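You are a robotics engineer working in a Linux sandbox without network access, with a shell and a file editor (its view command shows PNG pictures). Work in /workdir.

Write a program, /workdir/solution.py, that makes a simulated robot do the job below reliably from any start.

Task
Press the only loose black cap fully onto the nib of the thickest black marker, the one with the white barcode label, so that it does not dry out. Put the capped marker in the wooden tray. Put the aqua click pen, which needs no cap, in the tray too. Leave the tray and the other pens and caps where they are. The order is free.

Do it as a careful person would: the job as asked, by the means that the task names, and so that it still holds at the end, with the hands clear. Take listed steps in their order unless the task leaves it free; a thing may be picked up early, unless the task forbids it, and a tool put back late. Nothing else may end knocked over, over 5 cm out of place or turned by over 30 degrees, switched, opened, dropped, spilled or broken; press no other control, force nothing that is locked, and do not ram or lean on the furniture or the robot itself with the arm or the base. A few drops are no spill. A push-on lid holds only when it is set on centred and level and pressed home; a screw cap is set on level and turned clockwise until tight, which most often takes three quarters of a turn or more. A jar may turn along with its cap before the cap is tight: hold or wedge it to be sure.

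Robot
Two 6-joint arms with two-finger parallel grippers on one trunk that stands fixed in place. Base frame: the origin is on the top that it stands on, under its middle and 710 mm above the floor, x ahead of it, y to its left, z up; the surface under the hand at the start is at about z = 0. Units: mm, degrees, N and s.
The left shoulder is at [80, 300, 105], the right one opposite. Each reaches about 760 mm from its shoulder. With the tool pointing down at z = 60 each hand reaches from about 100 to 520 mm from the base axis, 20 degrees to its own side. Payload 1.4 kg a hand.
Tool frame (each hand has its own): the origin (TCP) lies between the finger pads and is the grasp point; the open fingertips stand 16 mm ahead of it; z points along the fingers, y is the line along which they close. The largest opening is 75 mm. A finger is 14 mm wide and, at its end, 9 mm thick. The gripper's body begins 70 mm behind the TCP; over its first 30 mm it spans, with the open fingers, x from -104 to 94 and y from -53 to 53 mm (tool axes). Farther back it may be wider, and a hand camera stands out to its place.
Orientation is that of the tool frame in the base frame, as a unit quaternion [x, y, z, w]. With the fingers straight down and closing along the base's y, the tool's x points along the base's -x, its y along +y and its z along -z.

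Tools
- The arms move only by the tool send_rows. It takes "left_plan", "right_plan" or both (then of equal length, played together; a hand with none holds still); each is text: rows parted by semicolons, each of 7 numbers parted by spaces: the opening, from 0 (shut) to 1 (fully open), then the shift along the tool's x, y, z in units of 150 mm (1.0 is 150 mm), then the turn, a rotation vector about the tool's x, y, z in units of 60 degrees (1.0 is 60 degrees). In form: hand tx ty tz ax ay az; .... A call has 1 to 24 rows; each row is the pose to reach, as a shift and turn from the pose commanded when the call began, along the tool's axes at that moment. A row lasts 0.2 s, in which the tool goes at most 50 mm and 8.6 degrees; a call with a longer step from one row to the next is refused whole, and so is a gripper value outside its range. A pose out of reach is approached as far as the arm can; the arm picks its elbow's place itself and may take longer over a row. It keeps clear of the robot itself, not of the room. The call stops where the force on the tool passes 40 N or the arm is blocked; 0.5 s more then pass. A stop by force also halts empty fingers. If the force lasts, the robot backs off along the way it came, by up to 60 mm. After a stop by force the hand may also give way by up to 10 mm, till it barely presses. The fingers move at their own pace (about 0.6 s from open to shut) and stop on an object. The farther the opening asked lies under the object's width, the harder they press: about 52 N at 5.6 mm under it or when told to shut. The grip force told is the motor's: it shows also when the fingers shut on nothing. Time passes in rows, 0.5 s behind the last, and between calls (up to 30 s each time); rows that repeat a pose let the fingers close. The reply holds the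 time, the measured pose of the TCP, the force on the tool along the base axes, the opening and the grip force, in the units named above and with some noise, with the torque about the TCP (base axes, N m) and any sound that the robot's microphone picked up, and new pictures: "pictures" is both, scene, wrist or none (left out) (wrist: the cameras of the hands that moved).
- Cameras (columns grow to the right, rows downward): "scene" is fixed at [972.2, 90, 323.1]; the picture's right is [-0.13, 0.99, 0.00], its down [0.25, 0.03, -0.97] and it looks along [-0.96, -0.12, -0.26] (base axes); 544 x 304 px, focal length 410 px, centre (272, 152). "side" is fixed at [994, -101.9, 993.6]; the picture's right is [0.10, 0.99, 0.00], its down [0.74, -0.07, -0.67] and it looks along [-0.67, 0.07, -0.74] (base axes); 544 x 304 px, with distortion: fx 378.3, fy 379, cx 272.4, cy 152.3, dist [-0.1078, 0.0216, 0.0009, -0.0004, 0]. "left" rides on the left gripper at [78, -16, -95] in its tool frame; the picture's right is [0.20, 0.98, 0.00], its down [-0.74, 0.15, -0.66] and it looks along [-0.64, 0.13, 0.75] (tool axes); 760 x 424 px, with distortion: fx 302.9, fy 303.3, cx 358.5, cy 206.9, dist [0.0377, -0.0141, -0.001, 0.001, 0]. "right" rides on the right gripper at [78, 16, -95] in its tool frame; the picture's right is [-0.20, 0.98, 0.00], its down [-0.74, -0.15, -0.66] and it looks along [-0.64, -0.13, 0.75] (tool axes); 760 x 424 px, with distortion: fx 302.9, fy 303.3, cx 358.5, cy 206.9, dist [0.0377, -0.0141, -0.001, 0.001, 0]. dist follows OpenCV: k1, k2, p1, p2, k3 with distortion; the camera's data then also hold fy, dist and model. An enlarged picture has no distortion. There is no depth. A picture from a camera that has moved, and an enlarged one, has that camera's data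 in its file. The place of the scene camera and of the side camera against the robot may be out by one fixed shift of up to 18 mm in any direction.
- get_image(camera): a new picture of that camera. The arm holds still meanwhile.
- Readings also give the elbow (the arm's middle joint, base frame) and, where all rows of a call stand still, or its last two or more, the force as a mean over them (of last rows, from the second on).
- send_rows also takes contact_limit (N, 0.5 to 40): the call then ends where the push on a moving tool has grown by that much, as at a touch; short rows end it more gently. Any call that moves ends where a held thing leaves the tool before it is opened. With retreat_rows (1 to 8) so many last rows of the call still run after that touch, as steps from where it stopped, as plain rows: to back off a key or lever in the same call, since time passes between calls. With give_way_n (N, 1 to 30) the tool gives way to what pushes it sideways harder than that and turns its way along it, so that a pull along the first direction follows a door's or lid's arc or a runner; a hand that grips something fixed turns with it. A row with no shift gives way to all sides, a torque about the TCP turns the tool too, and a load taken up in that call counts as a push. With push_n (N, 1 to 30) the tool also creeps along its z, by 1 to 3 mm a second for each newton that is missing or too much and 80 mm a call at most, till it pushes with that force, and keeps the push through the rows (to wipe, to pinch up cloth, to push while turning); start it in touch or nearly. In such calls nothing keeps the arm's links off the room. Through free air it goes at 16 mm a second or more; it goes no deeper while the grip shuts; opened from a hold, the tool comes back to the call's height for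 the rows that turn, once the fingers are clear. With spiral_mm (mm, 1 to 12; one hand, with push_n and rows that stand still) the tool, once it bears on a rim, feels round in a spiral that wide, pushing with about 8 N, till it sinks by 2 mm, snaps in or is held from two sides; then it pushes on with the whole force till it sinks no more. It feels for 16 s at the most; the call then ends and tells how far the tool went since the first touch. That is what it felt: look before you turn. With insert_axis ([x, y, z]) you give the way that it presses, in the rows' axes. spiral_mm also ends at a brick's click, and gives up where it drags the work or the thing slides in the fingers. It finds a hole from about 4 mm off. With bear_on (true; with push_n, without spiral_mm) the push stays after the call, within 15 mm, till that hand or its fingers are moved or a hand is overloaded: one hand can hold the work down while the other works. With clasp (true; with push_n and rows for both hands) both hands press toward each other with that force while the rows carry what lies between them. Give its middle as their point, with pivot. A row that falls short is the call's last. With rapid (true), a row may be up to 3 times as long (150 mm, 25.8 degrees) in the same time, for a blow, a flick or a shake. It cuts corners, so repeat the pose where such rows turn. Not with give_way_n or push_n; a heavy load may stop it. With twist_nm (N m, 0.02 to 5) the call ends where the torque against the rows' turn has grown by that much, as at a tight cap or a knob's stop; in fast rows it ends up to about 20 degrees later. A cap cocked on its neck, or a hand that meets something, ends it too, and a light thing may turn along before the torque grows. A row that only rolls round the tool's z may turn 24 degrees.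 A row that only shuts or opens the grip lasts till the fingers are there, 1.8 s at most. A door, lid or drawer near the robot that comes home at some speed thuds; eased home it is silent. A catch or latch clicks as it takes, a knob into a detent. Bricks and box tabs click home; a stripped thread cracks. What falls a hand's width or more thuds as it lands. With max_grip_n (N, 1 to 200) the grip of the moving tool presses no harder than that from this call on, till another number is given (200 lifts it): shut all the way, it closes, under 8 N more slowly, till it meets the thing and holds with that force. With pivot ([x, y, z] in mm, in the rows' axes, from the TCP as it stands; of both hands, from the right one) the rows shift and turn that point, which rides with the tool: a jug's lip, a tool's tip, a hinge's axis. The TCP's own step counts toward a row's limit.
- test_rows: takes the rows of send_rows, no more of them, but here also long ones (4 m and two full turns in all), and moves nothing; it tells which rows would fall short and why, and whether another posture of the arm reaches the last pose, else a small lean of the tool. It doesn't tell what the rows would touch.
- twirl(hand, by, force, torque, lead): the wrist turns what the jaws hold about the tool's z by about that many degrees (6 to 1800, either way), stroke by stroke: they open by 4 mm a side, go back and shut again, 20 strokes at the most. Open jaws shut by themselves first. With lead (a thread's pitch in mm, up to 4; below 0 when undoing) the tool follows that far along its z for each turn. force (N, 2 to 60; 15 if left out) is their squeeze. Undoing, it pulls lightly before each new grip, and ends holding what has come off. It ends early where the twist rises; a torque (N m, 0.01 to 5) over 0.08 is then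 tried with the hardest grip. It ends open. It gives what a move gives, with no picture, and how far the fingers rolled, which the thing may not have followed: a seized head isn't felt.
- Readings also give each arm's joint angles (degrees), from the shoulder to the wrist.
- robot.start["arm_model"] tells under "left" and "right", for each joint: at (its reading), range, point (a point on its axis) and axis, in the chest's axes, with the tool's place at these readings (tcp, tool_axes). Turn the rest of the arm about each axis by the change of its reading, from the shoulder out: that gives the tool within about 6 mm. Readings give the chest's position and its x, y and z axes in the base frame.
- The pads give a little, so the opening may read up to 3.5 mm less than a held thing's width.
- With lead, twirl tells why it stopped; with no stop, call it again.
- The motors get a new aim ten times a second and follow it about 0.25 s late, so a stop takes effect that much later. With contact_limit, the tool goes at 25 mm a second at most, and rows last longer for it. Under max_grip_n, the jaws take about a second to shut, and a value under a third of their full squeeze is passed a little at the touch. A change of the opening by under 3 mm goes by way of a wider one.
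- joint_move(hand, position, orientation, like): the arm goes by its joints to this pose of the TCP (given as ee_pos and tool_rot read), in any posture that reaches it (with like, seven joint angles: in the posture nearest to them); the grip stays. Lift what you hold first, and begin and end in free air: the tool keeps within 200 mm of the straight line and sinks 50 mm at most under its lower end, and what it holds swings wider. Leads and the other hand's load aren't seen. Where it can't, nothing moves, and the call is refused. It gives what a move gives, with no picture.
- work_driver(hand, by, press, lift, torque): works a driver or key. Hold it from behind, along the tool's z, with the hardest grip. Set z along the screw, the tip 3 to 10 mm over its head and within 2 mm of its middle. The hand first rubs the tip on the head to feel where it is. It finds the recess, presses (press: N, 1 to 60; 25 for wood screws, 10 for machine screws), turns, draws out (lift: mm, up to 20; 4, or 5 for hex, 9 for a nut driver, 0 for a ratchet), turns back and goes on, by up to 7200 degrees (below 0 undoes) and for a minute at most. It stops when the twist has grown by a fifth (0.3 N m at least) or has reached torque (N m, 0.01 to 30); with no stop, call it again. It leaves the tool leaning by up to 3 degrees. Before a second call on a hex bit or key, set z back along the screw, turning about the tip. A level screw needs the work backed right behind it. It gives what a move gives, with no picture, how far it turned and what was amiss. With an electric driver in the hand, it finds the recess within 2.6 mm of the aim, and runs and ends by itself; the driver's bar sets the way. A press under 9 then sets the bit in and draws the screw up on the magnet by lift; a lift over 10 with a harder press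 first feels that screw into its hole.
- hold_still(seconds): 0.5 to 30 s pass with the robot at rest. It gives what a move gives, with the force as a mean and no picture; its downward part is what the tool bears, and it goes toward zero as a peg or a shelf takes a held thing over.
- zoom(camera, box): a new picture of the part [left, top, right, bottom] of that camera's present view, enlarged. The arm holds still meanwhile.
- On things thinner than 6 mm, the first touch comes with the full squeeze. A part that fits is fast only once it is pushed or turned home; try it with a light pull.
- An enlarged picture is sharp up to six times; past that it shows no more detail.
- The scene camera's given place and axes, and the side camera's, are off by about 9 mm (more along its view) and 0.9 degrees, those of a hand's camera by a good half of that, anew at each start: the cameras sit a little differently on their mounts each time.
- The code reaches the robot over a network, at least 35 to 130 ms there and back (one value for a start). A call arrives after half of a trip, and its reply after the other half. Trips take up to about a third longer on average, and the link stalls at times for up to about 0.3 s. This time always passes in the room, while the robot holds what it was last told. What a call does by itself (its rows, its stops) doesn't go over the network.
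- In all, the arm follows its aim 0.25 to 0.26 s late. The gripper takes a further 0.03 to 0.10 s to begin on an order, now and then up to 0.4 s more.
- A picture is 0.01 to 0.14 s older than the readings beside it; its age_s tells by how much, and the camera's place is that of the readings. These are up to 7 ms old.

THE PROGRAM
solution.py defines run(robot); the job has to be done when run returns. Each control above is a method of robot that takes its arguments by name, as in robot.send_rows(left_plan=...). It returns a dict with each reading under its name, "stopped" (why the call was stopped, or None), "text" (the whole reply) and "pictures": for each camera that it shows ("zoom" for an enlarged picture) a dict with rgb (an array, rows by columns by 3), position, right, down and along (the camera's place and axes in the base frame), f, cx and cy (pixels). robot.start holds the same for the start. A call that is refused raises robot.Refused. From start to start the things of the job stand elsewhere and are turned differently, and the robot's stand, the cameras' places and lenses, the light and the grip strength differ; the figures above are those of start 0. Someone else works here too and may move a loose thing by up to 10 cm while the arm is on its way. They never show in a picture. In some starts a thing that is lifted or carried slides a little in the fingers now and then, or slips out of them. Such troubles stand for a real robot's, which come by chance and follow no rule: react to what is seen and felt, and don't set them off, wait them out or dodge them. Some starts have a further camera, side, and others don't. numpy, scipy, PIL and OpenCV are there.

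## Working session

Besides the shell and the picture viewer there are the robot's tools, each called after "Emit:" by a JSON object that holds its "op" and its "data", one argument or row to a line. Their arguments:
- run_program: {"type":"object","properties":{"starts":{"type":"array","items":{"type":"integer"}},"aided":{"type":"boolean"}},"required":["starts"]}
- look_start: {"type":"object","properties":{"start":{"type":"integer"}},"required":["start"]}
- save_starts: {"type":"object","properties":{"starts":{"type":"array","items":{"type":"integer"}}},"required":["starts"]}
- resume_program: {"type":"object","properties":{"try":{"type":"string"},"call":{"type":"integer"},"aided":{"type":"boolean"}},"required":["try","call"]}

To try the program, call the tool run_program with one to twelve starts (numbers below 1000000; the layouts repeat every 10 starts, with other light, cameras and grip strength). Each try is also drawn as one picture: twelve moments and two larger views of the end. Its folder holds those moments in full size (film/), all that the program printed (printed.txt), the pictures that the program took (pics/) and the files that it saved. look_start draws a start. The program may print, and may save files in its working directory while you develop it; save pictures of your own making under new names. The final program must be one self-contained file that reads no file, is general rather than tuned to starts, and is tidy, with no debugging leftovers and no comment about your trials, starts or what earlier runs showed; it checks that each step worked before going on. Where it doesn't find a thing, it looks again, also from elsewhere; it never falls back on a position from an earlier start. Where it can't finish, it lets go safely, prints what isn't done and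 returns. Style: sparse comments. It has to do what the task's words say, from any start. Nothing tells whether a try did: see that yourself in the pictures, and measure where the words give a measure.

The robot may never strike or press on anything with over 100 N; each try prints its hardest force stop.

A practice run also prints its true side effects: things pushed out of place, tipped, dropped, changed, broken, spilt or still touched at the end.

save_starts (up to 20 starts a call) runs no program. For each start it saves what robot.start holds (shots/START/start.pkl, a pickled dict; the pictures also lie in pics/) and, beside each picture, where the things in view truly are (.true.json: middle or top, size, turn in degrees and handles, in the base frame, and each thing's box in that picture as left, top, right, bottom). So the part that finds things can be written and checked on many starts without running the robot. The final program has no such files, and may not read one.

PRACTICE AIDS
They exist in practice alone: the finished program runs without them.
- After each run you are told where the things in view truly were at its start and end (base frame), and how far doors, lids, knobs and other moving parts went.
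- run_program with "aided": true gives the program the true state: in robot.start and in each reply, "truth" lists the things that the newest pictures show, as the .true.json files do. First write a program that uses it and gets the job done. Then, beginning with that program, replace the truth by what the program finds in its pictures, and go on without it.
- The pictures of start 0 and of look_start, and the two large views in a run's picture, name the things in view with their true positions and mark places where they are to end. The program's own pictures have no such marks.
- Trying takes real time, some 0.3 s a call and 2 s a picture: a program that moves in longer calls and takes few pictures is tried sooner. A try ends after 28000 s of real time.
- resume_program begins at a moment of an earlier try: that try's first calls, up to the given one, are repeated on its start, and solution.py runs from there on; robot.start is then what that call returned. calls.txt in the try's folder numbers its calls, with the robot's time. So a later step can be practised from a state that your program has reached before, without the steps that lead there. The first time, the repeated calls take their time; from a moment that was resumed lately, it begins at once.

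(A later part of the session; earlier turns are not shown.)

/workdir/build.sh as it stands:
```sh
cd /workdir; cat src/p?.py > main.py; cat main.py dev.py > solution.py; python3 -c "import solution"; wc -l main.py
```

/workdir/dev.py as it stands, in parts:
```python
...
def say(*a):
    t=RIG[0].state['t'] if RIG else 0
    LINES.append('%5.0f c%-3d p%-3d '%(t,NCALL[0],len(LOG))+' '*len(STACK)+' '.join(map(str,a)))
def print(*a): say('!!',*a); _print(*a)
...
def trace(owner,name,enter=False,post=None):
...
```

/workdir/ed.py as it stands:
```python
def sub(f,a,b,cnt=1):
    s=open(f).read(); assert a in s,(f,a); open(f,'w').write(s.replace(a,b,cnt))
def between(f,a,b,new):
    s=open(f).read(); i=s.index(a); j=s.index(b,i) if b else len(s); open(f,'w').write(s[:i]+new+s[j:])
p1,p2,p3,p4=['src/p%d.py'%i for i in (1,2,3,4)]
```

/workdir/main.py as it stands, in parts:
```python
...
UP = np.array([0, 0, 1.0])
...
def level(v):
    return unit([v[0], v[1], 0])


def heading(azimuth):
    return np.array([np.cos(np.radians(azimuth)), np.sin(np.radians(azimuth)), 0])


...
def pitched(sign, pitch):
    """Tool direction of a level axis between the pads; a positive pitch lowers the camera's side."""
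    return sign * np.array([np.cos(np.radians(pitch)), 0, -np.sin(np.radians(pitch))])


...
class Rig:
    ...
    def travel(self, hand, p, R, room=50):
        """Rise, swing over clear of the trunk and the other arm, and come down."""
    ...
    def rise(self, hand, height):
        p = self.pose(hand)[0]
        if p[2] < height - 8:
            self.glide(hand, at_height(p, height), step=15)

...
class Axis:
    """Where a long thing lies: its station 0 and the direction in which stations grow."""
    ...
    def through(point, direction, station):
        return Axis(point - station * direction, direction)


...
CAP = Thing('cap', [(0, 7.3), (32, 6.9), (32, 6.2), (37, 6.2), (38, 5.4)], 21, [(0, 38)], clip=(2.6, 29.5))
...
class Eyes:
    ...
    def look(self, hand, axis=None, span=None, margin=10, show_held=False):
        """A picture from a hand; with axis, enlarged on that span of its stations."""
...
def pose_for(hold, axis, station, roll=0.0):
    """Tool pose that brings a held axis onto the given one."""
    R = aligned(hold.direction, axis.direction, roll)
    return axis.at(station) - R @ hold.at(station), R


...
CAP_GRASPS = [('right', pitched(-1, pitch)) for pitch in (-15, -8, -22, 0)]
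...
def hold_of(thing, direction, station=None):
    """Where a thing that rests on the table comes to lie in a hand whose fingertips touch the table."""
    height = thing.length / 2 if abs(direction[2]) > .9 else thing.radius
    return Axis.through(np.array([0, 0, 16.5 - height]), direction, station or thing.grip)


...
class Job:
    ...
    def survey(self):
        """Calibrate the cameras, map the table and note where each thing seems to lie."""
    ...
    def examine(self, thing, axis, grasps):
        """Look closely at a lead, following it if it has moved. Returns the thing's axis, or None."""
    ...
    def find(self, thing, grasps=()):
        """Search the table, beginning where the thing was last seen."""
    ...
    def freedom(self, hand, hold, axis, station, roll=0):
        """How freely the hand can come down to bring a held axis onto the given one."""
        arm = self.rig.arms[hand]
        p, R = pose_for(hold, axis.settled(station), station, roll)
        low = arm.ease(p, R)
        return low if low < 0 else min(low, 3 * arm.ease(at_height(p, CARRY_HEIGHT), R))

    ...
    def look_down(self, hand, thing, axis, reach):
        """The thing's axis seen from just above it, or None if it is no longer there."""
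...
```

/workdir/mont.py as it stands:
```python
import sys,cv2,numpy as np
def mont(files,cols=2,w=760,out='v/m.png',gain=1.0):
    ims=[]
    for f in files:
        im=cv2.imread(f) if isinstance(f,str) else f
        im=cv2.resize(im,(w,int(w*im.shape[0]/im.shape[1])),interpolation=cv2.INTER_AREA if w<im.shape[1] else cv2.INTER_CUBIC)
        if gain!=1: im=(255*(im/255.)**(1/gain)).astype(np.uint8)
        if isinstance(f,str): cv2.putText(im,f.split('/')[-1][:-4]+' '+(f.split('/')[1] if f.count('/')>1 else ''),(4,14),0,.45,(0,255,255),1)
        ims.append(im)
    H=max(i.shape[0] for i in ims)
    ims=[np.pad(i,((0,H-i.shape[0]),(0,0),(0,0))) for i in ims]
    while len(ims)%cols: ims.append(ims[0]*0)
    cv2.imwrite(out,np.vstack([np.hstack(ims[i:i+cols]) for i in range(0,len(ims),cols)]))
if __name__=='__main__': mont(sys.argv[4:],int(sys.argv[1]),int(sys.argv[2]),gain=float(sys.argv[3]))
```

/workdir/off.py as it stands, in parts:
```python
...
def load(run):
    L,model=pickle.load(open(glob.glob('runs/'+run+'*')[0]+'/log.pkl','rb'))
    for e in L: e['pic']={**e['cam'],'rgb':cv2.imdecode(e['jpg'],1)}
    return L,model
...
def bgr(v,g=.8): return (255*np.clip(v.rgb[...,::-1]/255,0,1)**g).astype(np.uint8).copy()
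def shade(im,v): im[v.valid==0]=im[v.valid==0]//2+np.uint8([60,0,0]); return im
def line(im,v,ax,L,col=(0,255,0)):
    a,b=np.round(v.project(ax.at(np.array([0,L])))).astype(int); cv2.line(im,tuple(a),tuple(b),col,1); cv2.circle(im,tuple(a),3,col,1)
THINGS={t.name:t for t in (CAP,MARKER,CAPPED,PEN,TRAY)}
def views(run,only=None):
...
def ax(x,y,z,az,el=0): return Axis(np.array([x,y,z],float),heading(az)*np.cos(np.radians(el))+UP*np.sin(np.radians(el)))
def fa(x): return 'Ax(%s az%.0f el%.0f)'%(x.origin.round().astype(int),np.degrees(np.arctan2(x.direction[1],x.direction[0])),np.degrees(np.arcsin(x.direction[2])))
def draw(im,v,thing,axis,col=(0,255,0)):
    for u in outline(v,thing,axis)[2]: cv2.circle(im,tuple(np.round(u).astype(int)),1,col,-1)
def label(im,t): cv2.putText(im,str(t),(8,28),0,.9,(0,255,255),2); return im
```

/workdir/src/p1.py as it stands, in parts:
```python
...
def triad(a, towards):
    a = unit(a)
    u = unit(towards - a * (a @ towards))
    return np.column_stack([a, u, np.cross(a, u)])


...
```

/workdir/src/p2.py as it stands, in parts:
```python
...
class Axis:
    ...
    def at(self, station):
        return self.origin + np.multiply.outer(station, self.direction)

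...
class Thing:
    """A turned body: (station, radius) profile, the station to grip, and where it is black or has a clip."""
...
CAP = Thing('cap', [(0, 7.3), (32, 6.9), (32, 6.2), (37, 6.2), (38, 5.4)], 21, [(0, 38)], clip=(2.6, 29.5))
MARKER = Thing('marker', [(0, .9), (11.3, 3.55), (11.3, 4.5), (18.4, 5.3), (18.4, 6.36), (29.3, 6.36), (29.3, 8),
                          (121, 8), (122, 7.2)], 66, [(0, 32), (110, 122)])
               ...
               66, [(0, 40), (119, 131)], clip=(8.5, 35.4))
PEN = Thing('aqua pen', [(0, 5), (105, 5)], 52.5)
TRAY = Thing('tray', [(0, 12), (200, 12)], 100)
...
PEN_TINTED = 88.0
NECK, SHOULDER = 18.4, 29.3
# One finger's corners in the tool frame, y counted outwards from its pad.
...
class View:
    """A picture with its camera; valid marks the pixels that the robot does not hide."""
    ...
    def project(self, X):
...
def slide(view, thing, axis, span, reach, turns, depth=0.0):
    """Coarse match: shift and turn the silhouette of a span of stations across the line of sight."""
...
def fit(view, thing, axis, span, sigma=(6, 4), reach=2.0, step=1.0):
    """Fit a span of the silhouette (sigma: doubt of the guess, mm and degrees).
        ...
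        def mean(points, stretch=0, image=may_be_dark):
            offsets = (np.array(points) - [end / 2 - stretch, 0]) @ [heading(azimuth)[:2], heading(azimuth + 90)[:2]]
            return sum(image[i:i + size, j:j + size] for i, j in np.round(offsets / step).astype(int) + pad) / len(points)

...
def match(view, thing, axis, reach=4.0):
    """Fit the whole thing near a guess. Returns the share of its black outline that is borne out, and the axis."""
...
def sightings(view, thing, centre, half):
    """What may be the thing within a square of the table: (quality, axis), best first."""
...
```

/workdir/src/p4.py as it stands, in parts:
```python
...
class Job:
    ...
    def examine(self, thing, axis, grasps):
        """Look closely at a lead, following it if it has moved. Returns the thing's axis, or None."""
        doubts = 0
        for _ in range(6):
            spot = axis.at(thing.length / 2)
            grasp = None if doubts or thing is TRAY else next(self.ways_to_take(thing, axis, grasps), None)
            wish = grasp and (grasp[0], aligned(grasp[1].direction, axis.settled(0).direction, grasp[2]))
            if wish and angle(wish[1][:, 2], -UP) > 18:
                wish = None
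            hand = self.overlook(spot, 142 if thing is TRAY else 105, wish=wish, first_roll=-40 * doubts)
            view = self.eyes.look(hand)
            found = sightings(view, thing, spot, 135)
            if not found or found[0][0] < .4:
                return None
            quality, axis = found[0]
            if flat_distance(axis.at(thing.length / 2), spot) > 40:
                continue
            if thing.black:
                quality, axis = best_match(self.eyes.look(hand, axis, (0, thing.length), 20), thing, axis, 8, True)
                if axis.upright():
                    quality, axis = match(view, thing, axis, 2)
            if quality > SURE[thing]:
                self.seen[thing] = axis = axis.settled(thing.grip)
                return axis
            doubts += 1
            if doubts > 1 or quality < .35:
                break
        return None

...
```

View /workdir/v/m.png

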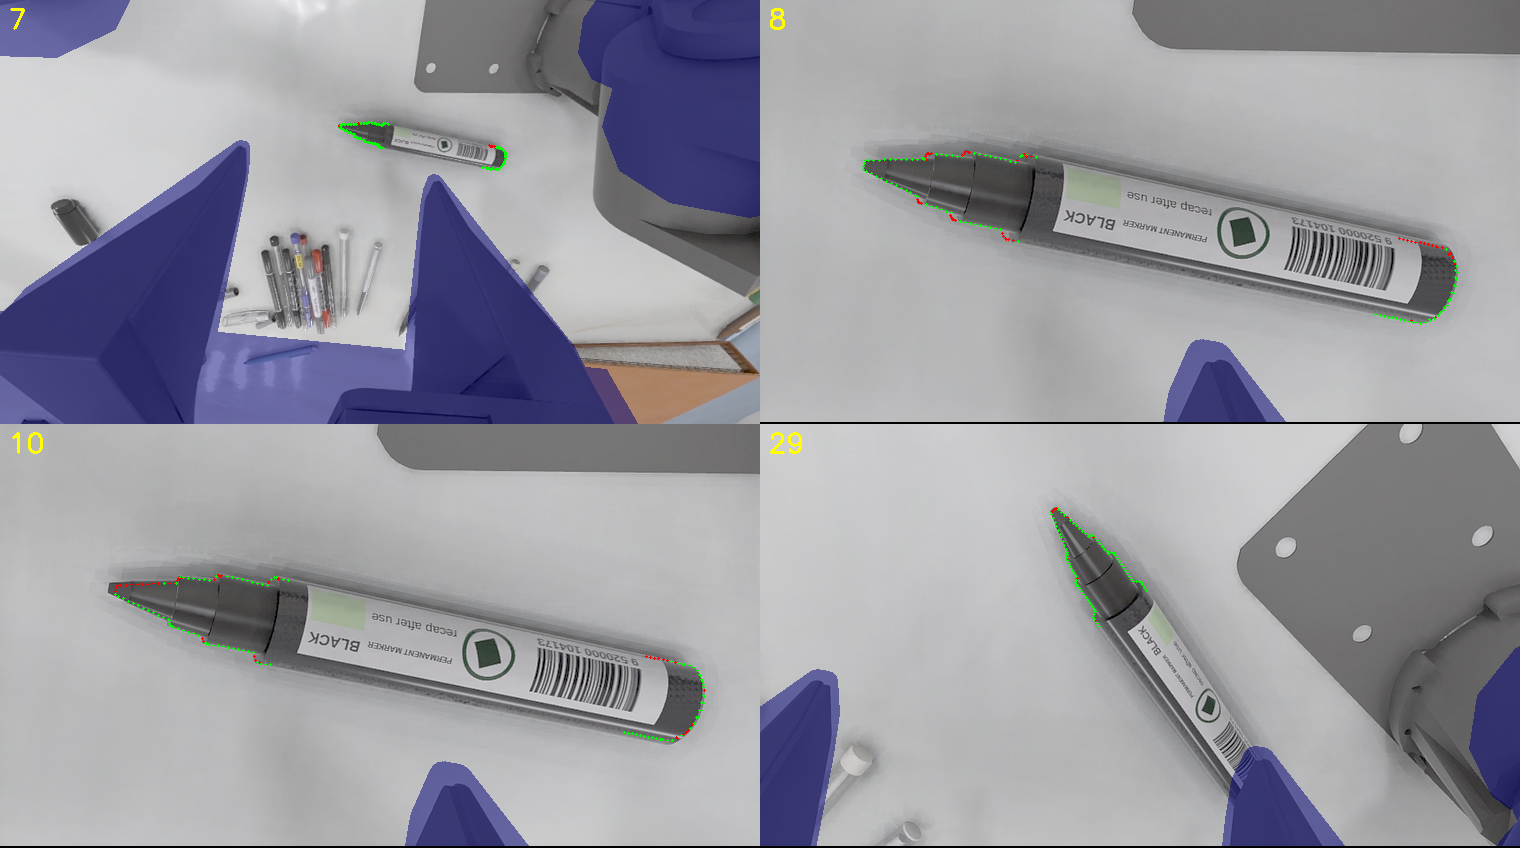

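```bash
cd /workdir && cat > t41.py <<'E'
from off import *
V=views('031',only=[8,10,13,15,18,20,29])
g=ax(113,142,15,72,-4)
for k in (8,10,13,15,18,20):
    v=V[k-1]; out=[]
    q,b=match(v,MARKER,g,8)
    n,S,good=fit(v,MARKER,slide(v,MARKER,b,(0,40),4,(0,)),(0,40),(10,8))
    out.append('nose %.2f %s'%(good.mean(),fa(n)))
    for Lh in (116,118,120,121,122,124):
        pr=MARKER.profile.copy(); pr[-2:,0]+=Lh-122
        T=Thing('m',pr,66,[(0,32),(Lh-12,Lh)])
        q,b=match(v,T,g,8); out.append('%d:%.2f/%.0f'%(Lh,q,np.degrees(np.arcsin(b.direction[2]))))
    print(k,*out)
E
python3 t41.py; python3 - <<'E'
import json,glob
for f in sorted(glob.glob('/workdir/shots/2/pics/*left*.true.json')+glob.glob('/workdir/shots/2/*left*.true.json')+glob.glob('/workdir/shots/2/pics/*side*.true.json'))[:2]:
    d=json.load(open(f)); d=d if isinstance(d,list) else d.get('things',d)
    for t in d:
        if 'thick' in str(t.get('name','')): print(t)
E
```

```text
8 nose 0.71 Ax([113 142  14] az75 el0) 116:0.74/0 118:0.72/-0 120:0.68/-2 121:0.62/-4 122:0.65/-4 124:0.68/-5
10 nose 0.75 Ax([113 142  15] az74 el-1) 116:0.80/0 118:0.73/-2 120:0.68/-2 121:0.66/-3 122:0.64/-5 124:0.68/-6
13 nose 0.69 Ax([112 140  15] az74 el-2) 116:0.69/-0 118:0.71/-1 120:0.70/-2 121:0.61/-5 122:0.67/-3 124:0.68/-5
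15 nose 0.70 Ax([114 142  14] az75 el0) 116:0.79/-0 118:0.74/-0 120:0.70/-2 121:0.68/-2 122:0.65/-3 124:0.63/-5
18 nose 0.71 Ax([114 142  14] az75 el1) 116:0.73/0 118:0.73/-2 120:0.67/-2 121:0.64/-3 122:0.64/-3 124:0.62/-5
20 nose 0.72 Ax([112 142  14] az74 el-0) 116:0.75/0 118:0.73/-0 120:0.68/-2 121:0.62/-3 122:0.63/-3 124:0.62/-5
{'name': 'thick black marker', 'centre': [180.0, 169.0, 8.0], 'size': [16.0, 16.0, 122.0], 'yaw': -180.0, 'tilt': 90, 'foot_top_z': [0.0, 16.0]}
{'name': 'thick black marker', 'centre': [180.0, 169.0, 8.0], 'size': [16.0, 16.0, 122.0], 'yaw': -180.0, 'tilt': 90, 'foot_top_z': [0.0, 16.0], 'box': [301, 197, 340, 222]}
```

```bash
cd /workdir && cat > t42.py <<'E'
from off import *
V=views('031',only=[8,10,15]); ims=[]
g=ax(113,142,15,72,-4)
pr=MARKER.profile.copy(); pr[-2:,0]-=6; T=Thing('m',pr,66,[(0,32),(104,116)])
for k in (8,10,15):
    v=V[k-1]; q,b=match(v,T,g,8)
    _,u,n=triad(b.direction,v.position-b.origin).T
    s,t=np.meshgrid(np.arange(-5,125,1/12),np.arange(-11,11,1/12))
    uv=v.project(b.at(s)+t[...,None]*n).astype(np.float32)
    im=cv2.remap(bgr(v,.6),uv,None,cv2.INTER_CUBIC)
    for sg in(1,-1): cv2.polylines(im,[np.round(np.c_[(pr[:,0]+5)*12,(sg*pr[:,1]+11)*12]).astype(np.int32)],False,(0,0,255),1)
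    for x in range(0,125,10): cv2.line(im,((x+5)*12,0),((x+5)*12,12),(255,0,0),1)
    print(k,fa(b),(v.position-b.origin)@b.direction,(v.position-b.origin)@u); ims.append(im)
cv2.imwrite('v/m.png',np.vstack(ims))
E
python3 t42.py
```

```text
8 Ax([113 142  15] az74 el0) -8.76917161071517 207.75701811664416
10 Ax([113 142  15] az74 el0) -8.360545196266258 207.22795977755038
15 Ax([113 142  16] az75 el-0) -7.006769799950511 206.74259464562886
```

View /workdir/v/m.png

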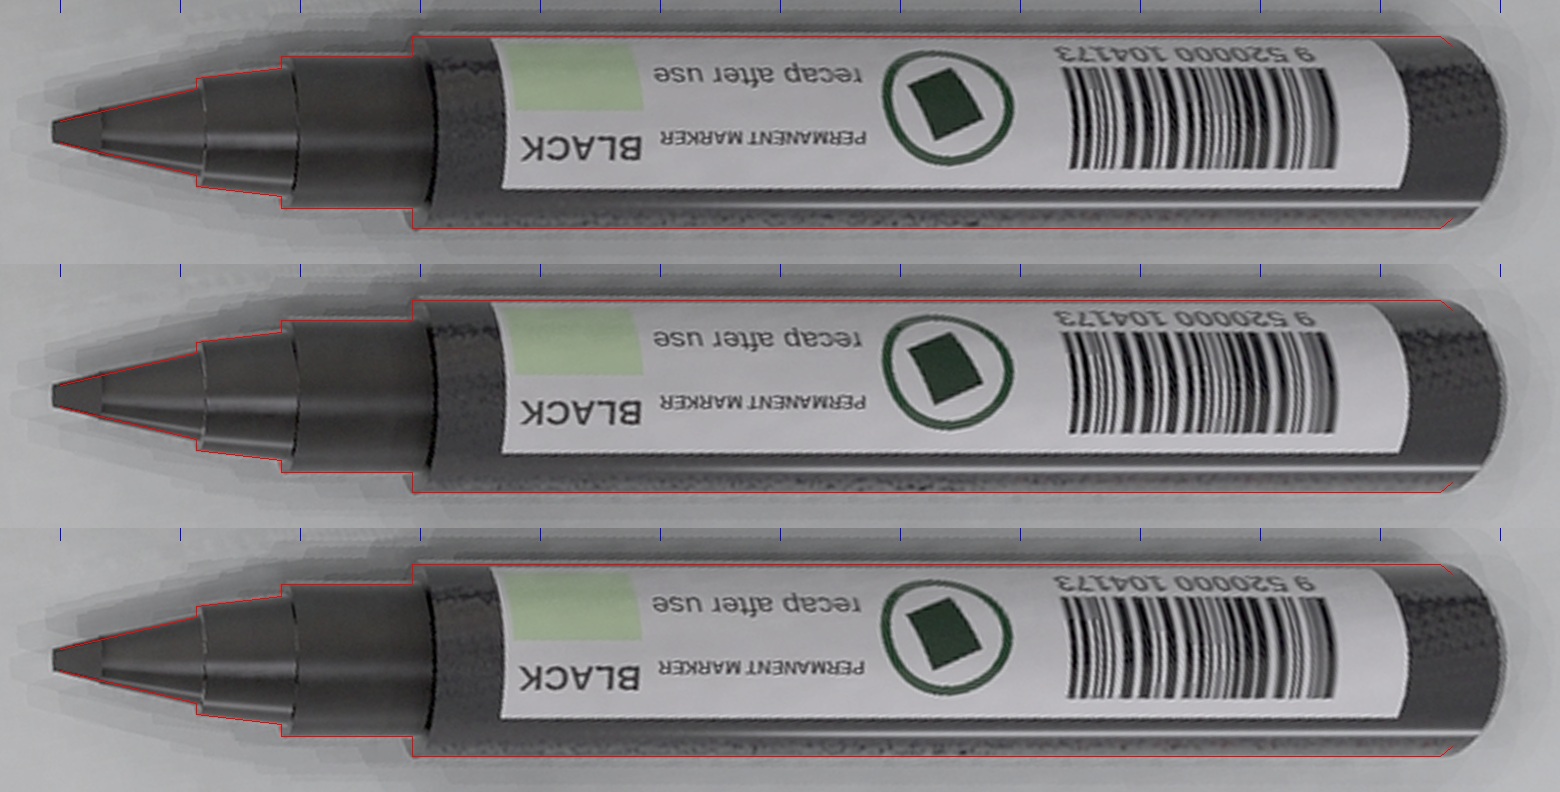

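```bash
cd /workdir && cat > t43.py <<'E'
from off import *
from multiprocessing import Pool
cases=[]
def collect(run):
    tr=open(glob.glob('runs/'+run+'*')[0]+'/trace.txt').read().split('\n'); C=[]; thing=None
    for l in tr:
        m=re.search(r'> (?:find|pick) (capped marker|marker|cap|aqua pen|tray)',l)
        if m: thing=m.group(1)
        m=re.search(r'p(\d+) +match \[(\d.\d+) Ax\(\[ *(-?\d+) +(-?\d+) +(-?\d+)\] az(-?\d+) el(-?\d+)',l)
        if m and thing in('marker','capped marker') and float(m.group(2))>.6: C.append((int(m.group(1)),thing,ax(*map(int,m.groups()[2:]))))
    C=C[:8] if run!='031' else C[:8:2]+C[9:]
    V=views(run,only=[c[0] for c in C]); out=[]
    for k,t,g in C:
        v=V[k-1]; q,a=match(v,THINGS[t],g,4)
        w=View(v.e['pic'],v.position); w.grey=v.grey; w.valid=v.valid; w.rgb=None; out.append((t,w,a,run,k))
    return out
runs=['031']+['028_start%d'%i for i in (44,45,46,47,48,50,73)]+['030_start42','030_start51']
with Pool(2) as p: cases=sum(p.map(collect,runs,1),[])
pickle.dump(cases,open('/tmp/cases.pkl','wb')); print(len(cases),sum(c[0]=='marker' for c in cases))
E
python3 t43.py; cat > t44.py <<'E'
from off import *
from multiprocessing import Pool
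cases=pickle.load(open('/tmp/cases.pkl','rb')); which=sys.argv[1]; cases=[c for c in cases if c[0]==which]
def mk(x):
    if which=='marker':
        r0,s1,r1,r2,s2,r3,r4,s3,r5,L=x
        return Thing('m',[(0,r0),(s1,r1),(s1,r2),(s2,r3),(s2,r4),(s3,r5),(s3,8),(L-1,8),(L,7.2)],66,[(0,s3+2.7),(L-9,L)])
    L,=x
    return Thing('c',[(0, 5.4), (1, 6.2), (6, 6.2), (6, 6.9), (38, 7.3), (38, 8), (L-1, 8), (L, 7.2)],66,[(0,40),(L-9,L)],clip=(8.5,35.4))
def ev(x):
    T=mk(x); r=[]
    for t,v,a,_,_ in cases:
        b,S,good=fit(v,T,a,(0,T.length),(10,4),4.0); r.append(good.mean())
    return np.array(r)
if which=='marker': x=np.array([.9,11.3,3.55,4.5,18.4,5.3,6.36,29.3,6.36,122]); st=np.array([.15,.5,.15,.15,.5,.15,.15,.5,.15,2.5])
else: x=np.array([130.7]); st=np.array([2.])
with Pool(2) as p:
    best=ev(x); print(np.percentile(best,[0,10,50,90]).round(2).tolist(),best.mean())
    for rnd in range(4):
        for i in list(range(len(x)))[::-1]:
            c=[x+sg*st*np.eye(len(x))[i]*(1 if rnd<3 else .5) for sg in(1,-1)]
            for y,r in zip(c,p.map(ev,c)):
                if r.mean()>best.mean(): x,best=y,r
        print(x.round(2).tolist(),np.percentile(best,[0,10,50,90]).round(2).tolist(),best.mean().round(3))
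E
timeout 560 python3 t44.py marker
```

```text
82 45
[0.66, 0.71, 0.9, 0.94] 0.8685904490102514
[1.05, 11.3, 3.7, 4.5, 18.4, 5.15, 6.21, 29.3, 6.36, 119.5] [0.77, 0.81, 0.9, 0.96] 0.897
[1.05, 11.3, 3.7, 4.5, 18.4, 5.3, 6.21, 29.3, 6.21, 119.5] [0.79, 0.83, 0.9, 0.95] 0.898
[1.05, 11.3, 3.7, 4.5, 18.4, 5.15, 6.21, 29.3, 6.06, 119.5] [0.79, 0.83, 0.9, 0.96] 0.9
[1.05, 11.3, 3.7, 4.5, 18.4, 5.15, 6.21, 29.3, 6.06, 119.5] [0.79, 0.83, 0.9, 0.96] 0.9
```

```bash
cd /workdir && timeout 500 python3 t44.py "capped marker" | tail -3; sed -i 's/x=np.array(\[.9,11.3,3.55,4.5,18.4,5.3,6.36,29.3,6.36,122\])/x=np.array([1.05,11.9,3.8,4.5,19.2,5.3,6.2,30.2,6.25,119.5])/; s/for rnd in range(4)/for rnd in (0,3)/' t44.py; timeout 400 python3 t44.py marker
```

```text
[126.7] [0.63, 0.73, 0.85, 0.89] 0.83
[124.7] [0.61, 0.72, 0.86, 0.89] 0.833
[124.7] [0.61, 0.72, 0.86, 0.89] 0.833
[0.79, 0.81, 0.9, 0.95] 0.8911729557011486
[1.05, 11.9, 3.65, 4.65, 19.2, 5.15, 6.35, 29.7, 6.25, 119.5] [0.8, 0.83, 0.91, 0.95] 0.896
[0.98, 11.9, 3.65, 4.58, 19.2, 5.07, 6.35, 29.95, 6.18, 119.5] [0.77, 0.83, 0.92, 0.97] 0.903
```

```bash
cd /workdir && python3 - <<'E'
from ed import *
between(p2,"MARKER = Thing(","PEN = Thing(","""MARKER = Thing('marker', [(0, 1), (11.6, 3.65), (11.6, 4.55), (18.8, 5.15), (18.8, 6.25), (29.6, 6.25), (29.6, 8),
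                          (118, 8), (119, 7.2)], 66, [(0, 32), (109, 119)])
CAPPED = Thing('capped marker', [(0, 5.4), (1, 6.2), (6, 6.2), (6, 6.9), (38, 7.3), (38, 8), (126, 8), (127, 7.2)],
               66, [(0, 40), (117, 127)], clip=(8.5, 35.4))
""")
sub(p2,"NECK, SHOULDER = 18.4, 29.3","NECK, SHOULDER = 18.8, 29.6")
E
sh build.sh; python3 - <<'E'
import glob,re,collections
H=collections.defaultdict(list)
for f in sorted(glob.glob('/workdir/runs/0[12][5-9]*/trace.txt')+glob.glob('/workdir/runs/03*/trace.txt')):
    thing=None; cur=[]; 
    for l in open(f):
        m=re.search(r'sightings (capped marker|marker|cap) ',l)
        if m or 'examine' in l or 'look_down' in l:
            if cur and thing and 'look_down' not in l: H[thing].append((max(cur),f.split('/')[3]))
            cur=[]
            if m: thing=m.group(1)
        m=re.search(r' match \[(\d.\d+)',l)
        if m: cur.append(float(m.group(1)))
import numpy as np
for k,v in H.items():
    print(k,np.histogram([q for q,_ in v],np.arange(0,1.06,.05))[0]); print('   ',[(q,r[-2:]) for q,r in v if .42<q<.66 and k!='marker'][:20])
E
```

```text
1548 main.py
marker [ 0  0  0  1  3  4 20 20 27 13  5  4  8 41  5 18 16 19 34  1  0]
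    []
cap [ 0  0  0  0  0  0  0  0  0  0  0  0  0  0  0  0  3 11 27  3  0]
    []
capped marker [ 0  0  0  0  0  0  0  0  0  1  0  1  0  4  4 13 19 26 42  1  0]
    [(0.6, '22'), (0.48, '27')]
```

```bash
cd /workdir && cat > hint.py <<'E'
def _run(robot):
    job=Job(robot); rig=job.rig
    job.survey()
    job.seen[CAPPED]=a=Axis(np.array([343,-213,8.]),heading(139))
    a=job.find(CAPPED)
    for hand,d in (('left',pitched(1,34)),('left',pitched(1,24)),('right',pitched(1,34)),('right',pitched(-1,34))):
        hold=hold_of(CAPPED,d); say('free',job.freedom(hand,hold,a,66))
        if job.freedom(hand,hold,a,66)>3:
            p,R=pose_for(hold,a,66); overhang = max(*hold.at(np.array([0, 127]))[:, 0] - 46, 0)
            rig.opening[hand]=.7; rig.travel(hand,p+36*UP+overhang*level(R[:,0]),R); job.look_down(hand,CAPPED,a,24); job.eyes.look(hand); rig.rise(hand,80)
    for x,y,az in ((355,378,90),(270,115,90),(299,226,90),(322,-4,90),(382,275,90),(251,103,90),(187,80,90)):
        job.examine(CAP,Axis.through(np.array([x,y,7.]),heading(az),19),CAP_GRASPS)
E
cat main.py dev.py hint.py > solution.py
```

```text
(no output)
```

Emit:
{"op": "resume_program", "data": {
  "try": "runs/028_start42",
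  "call": 158
}}

```text
start 42: the program crashed; ended at 943 s after 312 calls; force stops 1, the hardest at 45 N; side effects: pen holder was pushed out of place; picture: runs/032_start42/film.png
truly, at the start (base frame, mm): thick black marker middle [180.0, 169.0, 8.0], turned -180.0 degrees; wooden pen tray middle [260.0, -250.0, 12.0], turned -73.0 degrees; aqua click pen middle [460.0, 64.0, 5.0], turned -160.0 degrees; black brush pen middle [373.0, 284.0, 5.0], turned -98.0 degrees; black double marker middle [367.0, 272.0, 5.0], turned -99.0 degrees; pen holder middle [477.0, 376.0, 51.0], turned -83.0 degrees; peach gel pen middle [346.0, 265.0, 5.0], turned -99.0 degrees; black sign pen middle [357.0, 239.0, 5.0], turned -99.0 degrees; grey twin-tip pen middle [337.0, 256.0, 4.0], turned -100.0 degrees; olive gel pen middle [333.0, 329.0, 4.0], turned -94.0 degrees; long double marker cap middle [302.0, 283.0, 6.0], turned 81.0 degrees; grey rollerball pen middle [334.0, 365.0, 5.0], turned -92.0 degrees; phone stand middle [452.0, -423.0, 37.0], turned -114.0 degrees; white gel pen cap middle [340.0, 156.0, 4.0], turned -90.0 degrees; frosted gel pen middle [300.0, 181.0, 4.0], turned -97.0 degrees; charcoal pencil guard middle [369.0, 143.0, 4.0], turned -88.0 degrees
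truly, at the end (base frame, mm): thick black marker middle [512.0, 60.0, 12.0], turned -85.0 degrees; wooden pen tray middle [244.0, -166.0, 12.0], turned -76.0 degrees; aqua click pen middle [460.0, 64.0, 5.0], turned -160.0 degrees; thick marker cap middle [341.0, -50.0, 8.0], turned 112.0 degrees; short grey twin marker cap middle [260.0, 124.0, 11.0], turned 92.0 degrees; short red twin marker cap middle [258.0, 130.0, 4.0], turned 92.0 degrees; short fine liner cap middle [256.0, 101.0, 4.0], turned 90.0 degrees; frosted gel pen cap middle [369.0, -13.0, 4.0], turned -102.0 degrees; short black twin marker cap middle [258.0, 82.0, 4.0], turned 90.0 degrees; blue gel pen middle [290.0, 114.0, 9.0], turned -89.0 degrees; red gel pen middle [293.0, 120.0, 4.0], turned -88.0 degrees; white gel pen middle [286.0, 156.0, 4.0], turned -90.0 degrees; rollerball cap middle [304.0, 8.0, 5.0], turned 12.0 degrees; black gel pen middle [298.0, 92.0, 4.0], turned -90.0 degrees; black charcoal pencil middle [308.0, 141.0, 4.0], turned -88.0 degrees; grey twin marker middle [324.0, 126.0, 11.0], turned -88.0 degrees
truly, parts that move: pen button slides from 0 (shut) to 5 (open) mm: -0 at the start, -0 to -0 on the way, -0 at the end; broad pen nib turns from 0 (shut) to 2 (open) degrees: 0 at the start, 0 to 0 on the way, 0 at the end
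Traceback (most recent call last):
  File "solution.py", line 1619, in run
    try: _run(robot)
         ~~~~^^^^^^^
  File "solution.py", line 1627, in _run
    a=job.find(CAPPED)
  File "solution.py", line 1572, in g
    try: r=f(*a,**k)
           ~^^^^^^^^
  File "solution.py", line 1205, in find
    raise NotFound(thing)
<run_path>.NotFound: the capped marker is not found
```

```bash
cd /workdir && sh build.sh; grep -n -E 'TEXT|!!|Setback' runs/032*/trace.txt | cut -c1-220 | head; python3 - <<'E'
import sys; sys.path.insert(0,'/workdir')
from off import *
L,_=load('032')
print([(i+1,e['hand'][0],*np.round(e['state'][e['hand']+'_ee_pos']).astype(int).tolist()) for i,e in enumerate(L) if e['box'] is None])
E
python3 - <<'E'
import json,glob
seen=set()
for f in sorted(glob.glob('/workdir/shots/2/pics/*.true.json')):
    d=json.load(open(f)); d=d if isinstance(d,list) else d.get('things',d)
    for t in d:
        if t['name'] not in seen and t.get('foot_top_z',[0,0])[1]>25: seen.add(t['name']); print(t['name'],t.get('centre'),t.get('size'),t.get('foot_top_z'))
E
```

```text
1548 main.py
2:  284 c1   p0     TEXT ['stops so far: 1, the hardest at 45 N']
3:  286 c2   p0     TEXT ['stops so far: 1, the hardest at 45 N']
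4:  287 c3   p0    TEXT ['stops so far: 1, the hardest at 45 N']
5:  289 c4   p0    TEXT ['stops so far: 1, the hardest at 45 N']
6:  290 c5   p0     TEXT ['stops so far: 1, the hardest at 45 N']
7:  291 c6   p0    TEXT ['stops so far: 1, the hardest at 45 N']
8:  293 c7   p0     TEXT ['stops so far: 1, the hardest at 45 N']
13:  294 c9   p1    TEXT ['stops so far: 1, the hardest at 45 N']
14:  301 c10  p1     TEXT ['stops so far: 1, the hardest at 45 N']
17:  302 c12  p2    TEXT ['stops so far: 1, the hardest at 45 N']
[(1, 'l', 282, 160, 141), (2, 'l', 88, 174, 140), (3, 'l', 175, 70, 140), (4, 'l', 276, 267, 140), (5, 'l', 352, 91, 140), (6, 'r', 284, -160, 142), (7, 'r', 177, -252, 140), (8, 'r', 174, -68, 139), (9, 'r', 278, -159, 114), (10, 'r', 267, -91, 113), (11, 'r', 333, -74, 112), (13, 'r', 330, -73, 112), (15, 'r', 233, -190, 141), (16, 'r', 309, -67, 115), (17, 'r', 282, -84, 113), (18, 'r', 329, -71, 114), (20, 'r', 326, -72, 114), (22, 'r', 220, -252, 140), (23, 'r', 261, -100, 114), (24, 'r', 331, -73, 112), (26, 'r', 326, -70, 112), (28, 'r', 277, -117, 140), (29, 'r', 168, -164, 139), (30, 'r', 281, -344, 141), (31, 'r', 168, -446, 140), (32, 'r', 353, -370, 112), (33, 'r', 388, -180, 140), (34, 'l', 349, 99, 115), (35, 'l', 218, -80, 140), (36, 'r', 303, -85, 114), (37, 'r', 329, -72, 115), (39, 'r', 328, -76, 113), (41, 'r', 321, -42, 113), (42, 'l', 283, 82, 114), (43, 'r', 330, -48, 114), (45, 'r', 325, -71, 112), (47, 'r', 139, -93, 141), (48, 'l', 187, 120, 114), (49, 'l', 189, -84, 139), (50, 'r', 79, -475, 113), (51, 'r', 146, -479, 112), (53, 'r', 130, -486, 113), (54, 'r', 124, -450, 114), (56, 'r', 174, -455, 114), (58, 'r', 225, -347, 140), (59, 'r', 376, -468, 113), (60, 'r', 257, -398, 142), (61, 'r', 430, -106, 141), (62, 'l', 138, -102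, 142), (63, 'l', 132, -80, 138), (64, 'r', 180, -431, 141), (65, 'r', 125, -466, 139), (66, 'r', 261, -392, 140), (67, 'l', 113, 45, 142), (68, 'l', 137, 132, 141), (69, 'l', 275, 168, 113), (70, 'l', 330, 71, 112), (71, 'l', 287, 137, 113), (72, 'l', 366, 148, 113), (73, 'r', 327, -43, 114), (75, 'r', 330, -74, 113), (77, 'l', 352, 5, 142), (78, 'r', 183, -430, 142), (79, 'r', 247, -465, 139), (80, 'l', 311, 149, 142), (81, 'r', 439, -372, 143), (82, 'r', 404, -375, 114), (83, 'r', 266, -387, 140), (84, 'r', 111, 64, 140), (85, 'r', 429, -431, 140), (86, 'l', 441, 139, 139), (87, 'r', 136, 102, 140), (88, 'l', 224, 255, 141), (89, 'l', 426, 214, 142), (90, 'l', 365, 161, 113), (91, 'r', 322, -13, 113), (92, 'r', 327, -80, 113), (94, 'r', 328, -74, 112), (96, 'r', 129, 77, 140), (97, 'l', 123, 129, 143), (98, 'l', 306, 214, 113), (99, 'l', 314, 291, 113), (101, 'l', 323, 305, 112), (103, 'l', 306, 316, 140), (104, 'l', 376, 81, 115), (105, 'l', 290, 110, 111), (106, 'r', 330, -55, 114), (107, 'r', 283, -66, 113), (109, 'r', 268, -80, 113), (110, 'r', 333, -74, 113), (112, 'l', 204, 93, 141), (113, 'l', 437, 228, 141), (114, 'l', 284, 255, 141), (115, 'l', 313, 290, 114), (117, 'l', 324, 303, 112), (119, 'l', 212, 135, 140)]
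pen holder [477.0, 376.0, 51.0] [76.0, 76.0, 102.0] [0.0, 102.0]
phone stand [452.0, -423.0, 37.0] [85.0, 60.0, 74.0] [0.0, 74.0]
```

View /workdir/runs/032_start42/film.png

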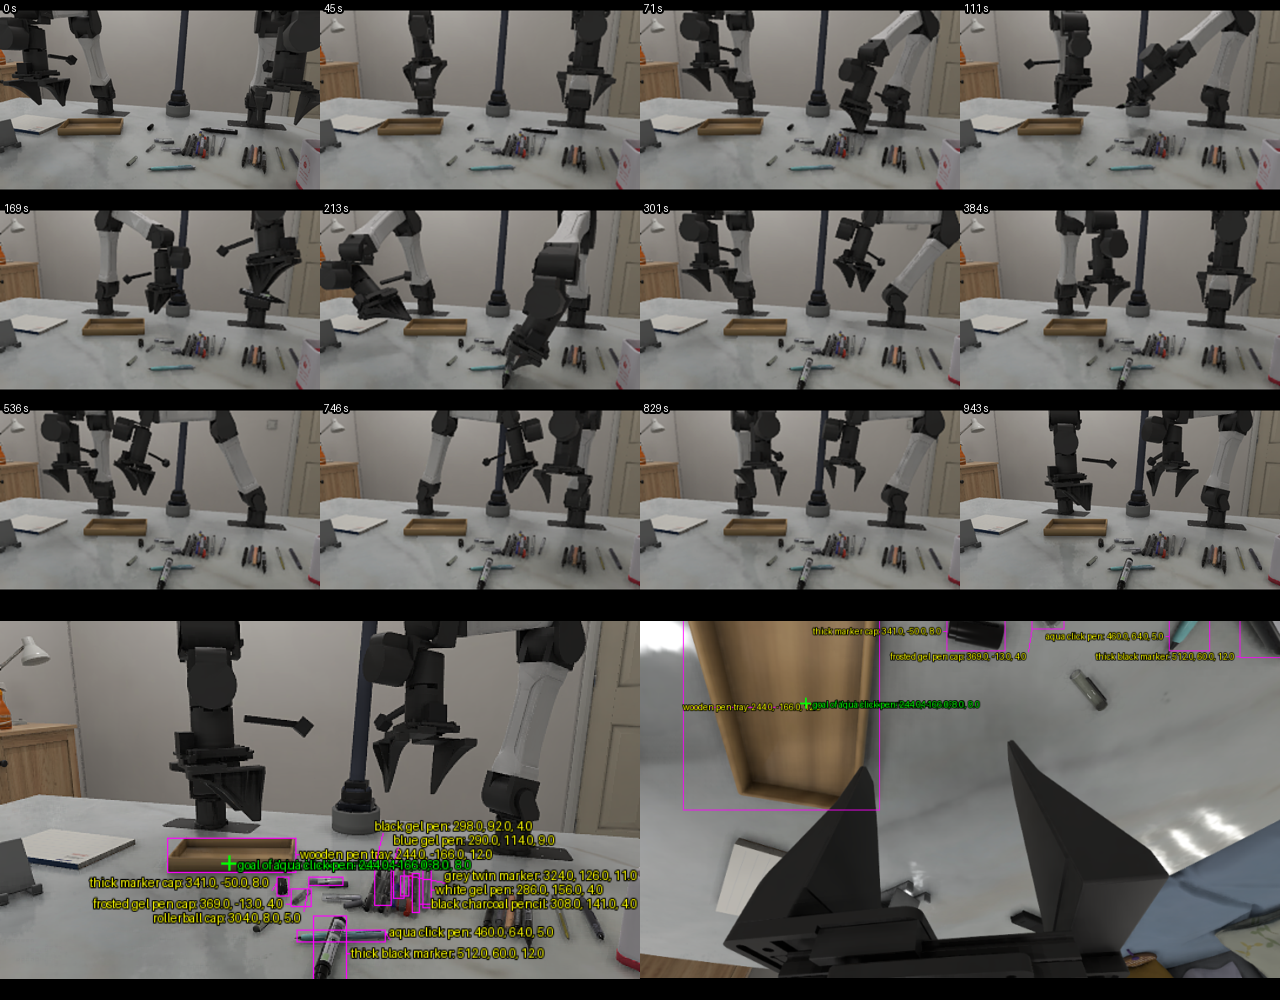

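```bash
cd /workdir && sed -i 's/142 if thing is TRAY else 105/142 if thing is TRAY else 118/' src/p4.py && sh build.sh && cat > hint.py <<'E'
def _run(robot):
    job=Job(robot); rig=job.rig
    job.survey()
    for x,y,az in ((355,378,90),(270,115,90),(299,226,90),(322,-4,90),(382,275,90),(251,103,90),(360,85,90),(365,330,90)):
        job.examine(CAP,Axis.through(np.array([x,y-50,7.]),heading(az),19),CAP_GRASPS)
    for hand,d in (('right',pitched(-1,34)),('right',pitched(-1,24)),('left',pitched(-1,24)),('left',pitched(1,34)),('left',pitched(1,24))):
        a=job.find(MARKER)
        hold=hold_of(MARKER,d); say('free',hand,d,job.freedom(hand,hold,a,66))
        if job.freedom(hand,hold,a,66)>3:
            p,R=pose_for(hold,a,66); overhang = max(*hold.at(np.array([0, 119]))[:, 0] - 46, 0)
            rig.opening[hand]=.7; rig.travel(hand,p+36*UP+overhang*level(R[:,0]),R); job.look_down(hand,MARKER,a,24); job.eyes.look(hand); rig.rise(hand,80)
E
cat main.py dev.py hint.py > solution.py
```

```text
1548 main.py
```

Emit:
{"op": "resume_program", "data": {
  "try": "runs/028_start44",
  "call": 4
}}

```text
start 44: the program ran to its end; ended at 282 s after 161 calls; force stops 0; side effects: none; picture: runs/033_start44/film.png
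truly, at the start (base frame, mm): thick black marker middle [180.0, 119.0, 8.0], turned -180.0 degrees; wooden pen tray middle [256.0, -290.0, 12.0], turned 112.0 degrees; aqua click pen middle [460.0, 14.0, 5.0], turned -160.0 degrees; pen holder middle [477.0, 326.0, 51.0], turned -83.0 degrees; black brush pen middle [373.0, 234.0, 5.0], turned -98.0 degrees; grey rollerball pen middle [334.0, 315.0, 5.0], turned -92.0 degrees; olive gel pen middle [333.0, 279.0, 4.0], turned -94.0 degrees; black double marker middle [367.0, 222.0, 5.0], turned -99.0 degrees; peach gel pen middle [346.0, 215.0, 5.0], turned -99.0 degrees; grey twin-tip pen middle [337.0, 206.0, 4.0], turned -100.0 degrees; long double marker cap middle [302.0, 233.0, 6.0], turned 81.0 degrees; black sign pen middle [357.0, 189.0, 5.0], turned -99.0 degrees; phone stand middle [452.0, -473.0, 37.0], turned -114.0 degrees; frosted gel pen middle [300.0, 131.0, 4.0], turned -97.0 degrees; charcoal pencil guard middle [369.0, 93.0, 4.0], turned -88.0 degrees; long red twin marker cap middle [362.0, 84.0, 5.0], turned -88.0 degrees
truly, at the end (base frame, mm): thick black marker middle [180.0, 119.0, 8.0], turned -180.0 degrees; wooden pen tray middle [256.0, -290.0, 12.0], turned 112.0 degrees; aqua click pen middle [460.0, 14.0, 5.0], turned -160.0 degrees; short red twin marker cap middle [258.0, 80.0, 4.0], turned 92.0 degrees; short grey twin marker cap middle [260.0, 74.0, 11.0], turned 92.0 degrees; white gel pen middle [286.0, 106.0, 4.0], turned -90.0 degrees; frosted gel pen middle [300.0, 131.0, 4.0], turned -97.0 degrees; frosted gel pen cap middle [369.0, -63.0, 4.0], turned -102.0 degrees; short fine liner cap middle [256.0, 51.0, 4.0], turned 90.0 degrees; broad pen nib middle [276.0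, 216.0, 4.0], turned to 0.0 degrees (shut 0.0, open 2.0); blue gel pen middle [290.0, 64.0, 9.0], turned -89.0 degrees; rollerball cap middle [304.0, -42.0, 5.0], turned 12.0 degrees; red gel pen middle [293.0, 70.0, 4.0], turned -88.0 degrees; black charcoal pencil middle [308.0, 91.0, 4.0], turned -88.0 degrees; short black twin marker cap middle [258.0, 32.0, 4.0], turned 90.0 degrees; clipped twin-tip pen cap middle [313.0, -28.0, 5.0], turned -158.0 degrees
truly, parts that move: broad pen nib turns from 0 (shut) to 2 (open) degrees: 0 at the start, 0 to 0 on the way, 0 at the end; left table drawer slides from 0 (shut) to 280 (open) mm: 0 at the start, 0 to 0 on the way, 0 at the end
```

```bash
cd /workdir && sh build.sh; grep -E 'examine|match|free|look_down|sightings cap' runs/033*/trace.txt | tail -n +6 | cut -c11-110 | awk '/match/{printf "%s ",$3; next}{print}' | cut -c1-130 | head -70
```

```text
1548 main.py
 p12   sightings cap [[0.69 Ax([312 322   3] az1 el-5)]]
 p13   sightings cap [[0.48 Ax([390 224   7] az160 el0)]]
 p14   sightings cap [[0.73 Ax([346 320  14] az178 el0)]]
 p14  examine cap None
 p15   sightings cap [[0.52 Ax([306 -20   7] az100 el0)]]
 p16   sightings cap [[0.94 Ax([ 219 -117   11] az179 el-1)]]
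 p17   sightings cap [[0.92 Ax([ 227 -120    8] az179 el-2)]]
[0.92 [0.59 [0.54 [0.50  p18  examine cap Ax([ 226 -121    9] az180 el0)
 p19   sightings cap [[0.64 Ax([382  84  -1] az-179 el-4)]]
 p20   sightings cap [[0.43 Ax([320 -15   7] az115 el0)]]
 p21   sightings cap [[0.99 Ax([226 -93   2] az-178 el-2)]]
 p22   sightings cap [[1.00 Ax([ 221 -121   10] az179 el0)]]
[0.88 [0.49 [0.64 [0.38  p23  examine cap Ax([ 220 -121   11] az179 el0)
 p24   sightings cap [[0.60 Ax([346  70   8] az-4 el-1)]]
 p25   sightings cap [[0.57 Ax([345  92  15] az4 el-1)]]
[0.50 [0.22 [0.51 [0.20  p27   sightings cap [[0.58 Ax([351  83  -6] az6 el-1)]]
[0.46 [0.33 [0.42 [0.26  p28  examine cap None
 p29   sightings cap [[0.63 Ax([311  84  -1] az31 el7)]]
 p30   sightings cap [[0.85 Ax([335 212 -10] az172 el5)]]
 p31   sightings cap [[0.59 Ax([338  99   6] az-177 el-2)]]
 p32   sightings cap [[0.43 Ax([347  89   7] az0 el0)]]
 p33   sightings cap [[0.57 Ax([344  90  10] az5 el-1)]]
[0.43 [0.22 [0.57 [0.20  p35   sightings cap [[0.75 Ax([256 112  25] az1 el-5)]]
 p35  examine cap None
 p36   sightings cap [[0.97 Ax([221 -99  -2] az-180 el1)]]
 p37   sightings cap [[0.92 Ax([ 226 -120    8] az179 el-2)]]
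[0.93 [0.62 [0.52 [0.58  p38  examine cap Ax([ 226 -120   10] az180 el0)
 p39   sightings cap [[0.67 Ax([326 -24  11] az109 el-0)]]
 p40   sightings cap [[0.94 Ax([ 218 -117   11] az-179 el-3)]]
 p41   sightings cap [[0.90 Ax([ 226 -121    8] az179 el-2)]]
[0.92 [0.59 [0.50 [0.59  p42  examine cap Ax([ 226 -121    9] az180 el0)
 p43   sightings cap [[0.48 Ax([317 319   7] az20 el0)]]
 p44   sightings cap [[0.64 Ax([339 236  17] az-6 el2)]]
 p45   sightings cap [[0.56 Ax([280 329  -6] az-7 el6)]]
 p46   sightings cap [[0.62 Ax([310 319  -1] az-4 el1)]]
[0.52 [0.50 [0.45 [0.49  p48   sightings cap [[0.71 Ax([351 317  -6] az176 el3)]]
[0.52 [0.56 [0.47 [0.54 [0.82  p49  examine cap Ax([332 322  -6] az0 el90)
[0.92 [0.31  p51   examine marker Ax([184  77  10] az90 el0)
 p51  free right [-0.8 -0.   0.6] 53.0112207696845
[0.51  p52  look_down None
[0.89 [0.32  p55   examine marker Ax([184  77  10] az90 el0)
 p55  free right [-0.9 -0.   0.4] 46.26200100954679
[0.71  p56  look_down Ax([177  52  16] az87 el0)
[0.89 [0.30  p59   examine marker Ax([184  77  10] az90 el0)
 p59  free left [-0.9 -0.   0.4] -1.0
[0.89 [0.29  p61   examine marker Ax([183  77  10] az90 el0)
 p61  free left [ 0.8  0.  -0.6] 21.718213855162332
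[0.81  p62  look_down Ax([182  75   7] az90 el0)
[0.91 [0.26  p65   examine marker Ax([183  77  10] az90 el0)
 p65  free left [ 0.9  0.  -0.4] 27.493095576619623
[0.89  p66  look_down Ax([183  72   6] az90 el0)
```

```bash
cd /workdir && cat > t45.py <<'E'
from off import *
V=views('033',only=[49,52,53,56]); ims=[]
for k in (52,53,56):
    v=V[k-1]; im=shade(bgr(v,.6),v); g=ax(184,77,10,90)
    draw(im,v,MARKER,g,(255,0,0)); q,b=match(v,MARKER,g,24); draw(im,v,MARKER,b); print(k,q,fa(b)); ims.append(label(im,k))
    if k==53: print([(round(q,2),fa(a)) for q,a in sightings(v,MARKER,g.at(60),80)])
ims.append(bgr(V[48],.6)); mont(ims,2,640)
E
python3 t45.py
```

```text
52 0.7 Ax([176  49  22] az86 el-4)
53 0.6944444444444444 Ax([182  67   1] az89 el2)
[(np.float64(0.42), 'Ax([297 103   8] az-175 el0)'), (np.float64(0.29), 'Ax([284  71   8] az170 el0)'), (np.float32(0.27), 'Ax([ 81 153   8] az-30 el0)'), (np.float32(0.27), 'Ax([195  74   8] az125 el0)')]
56 0.5802469135802469 Ax([178  54  14] az87 el-1)
```

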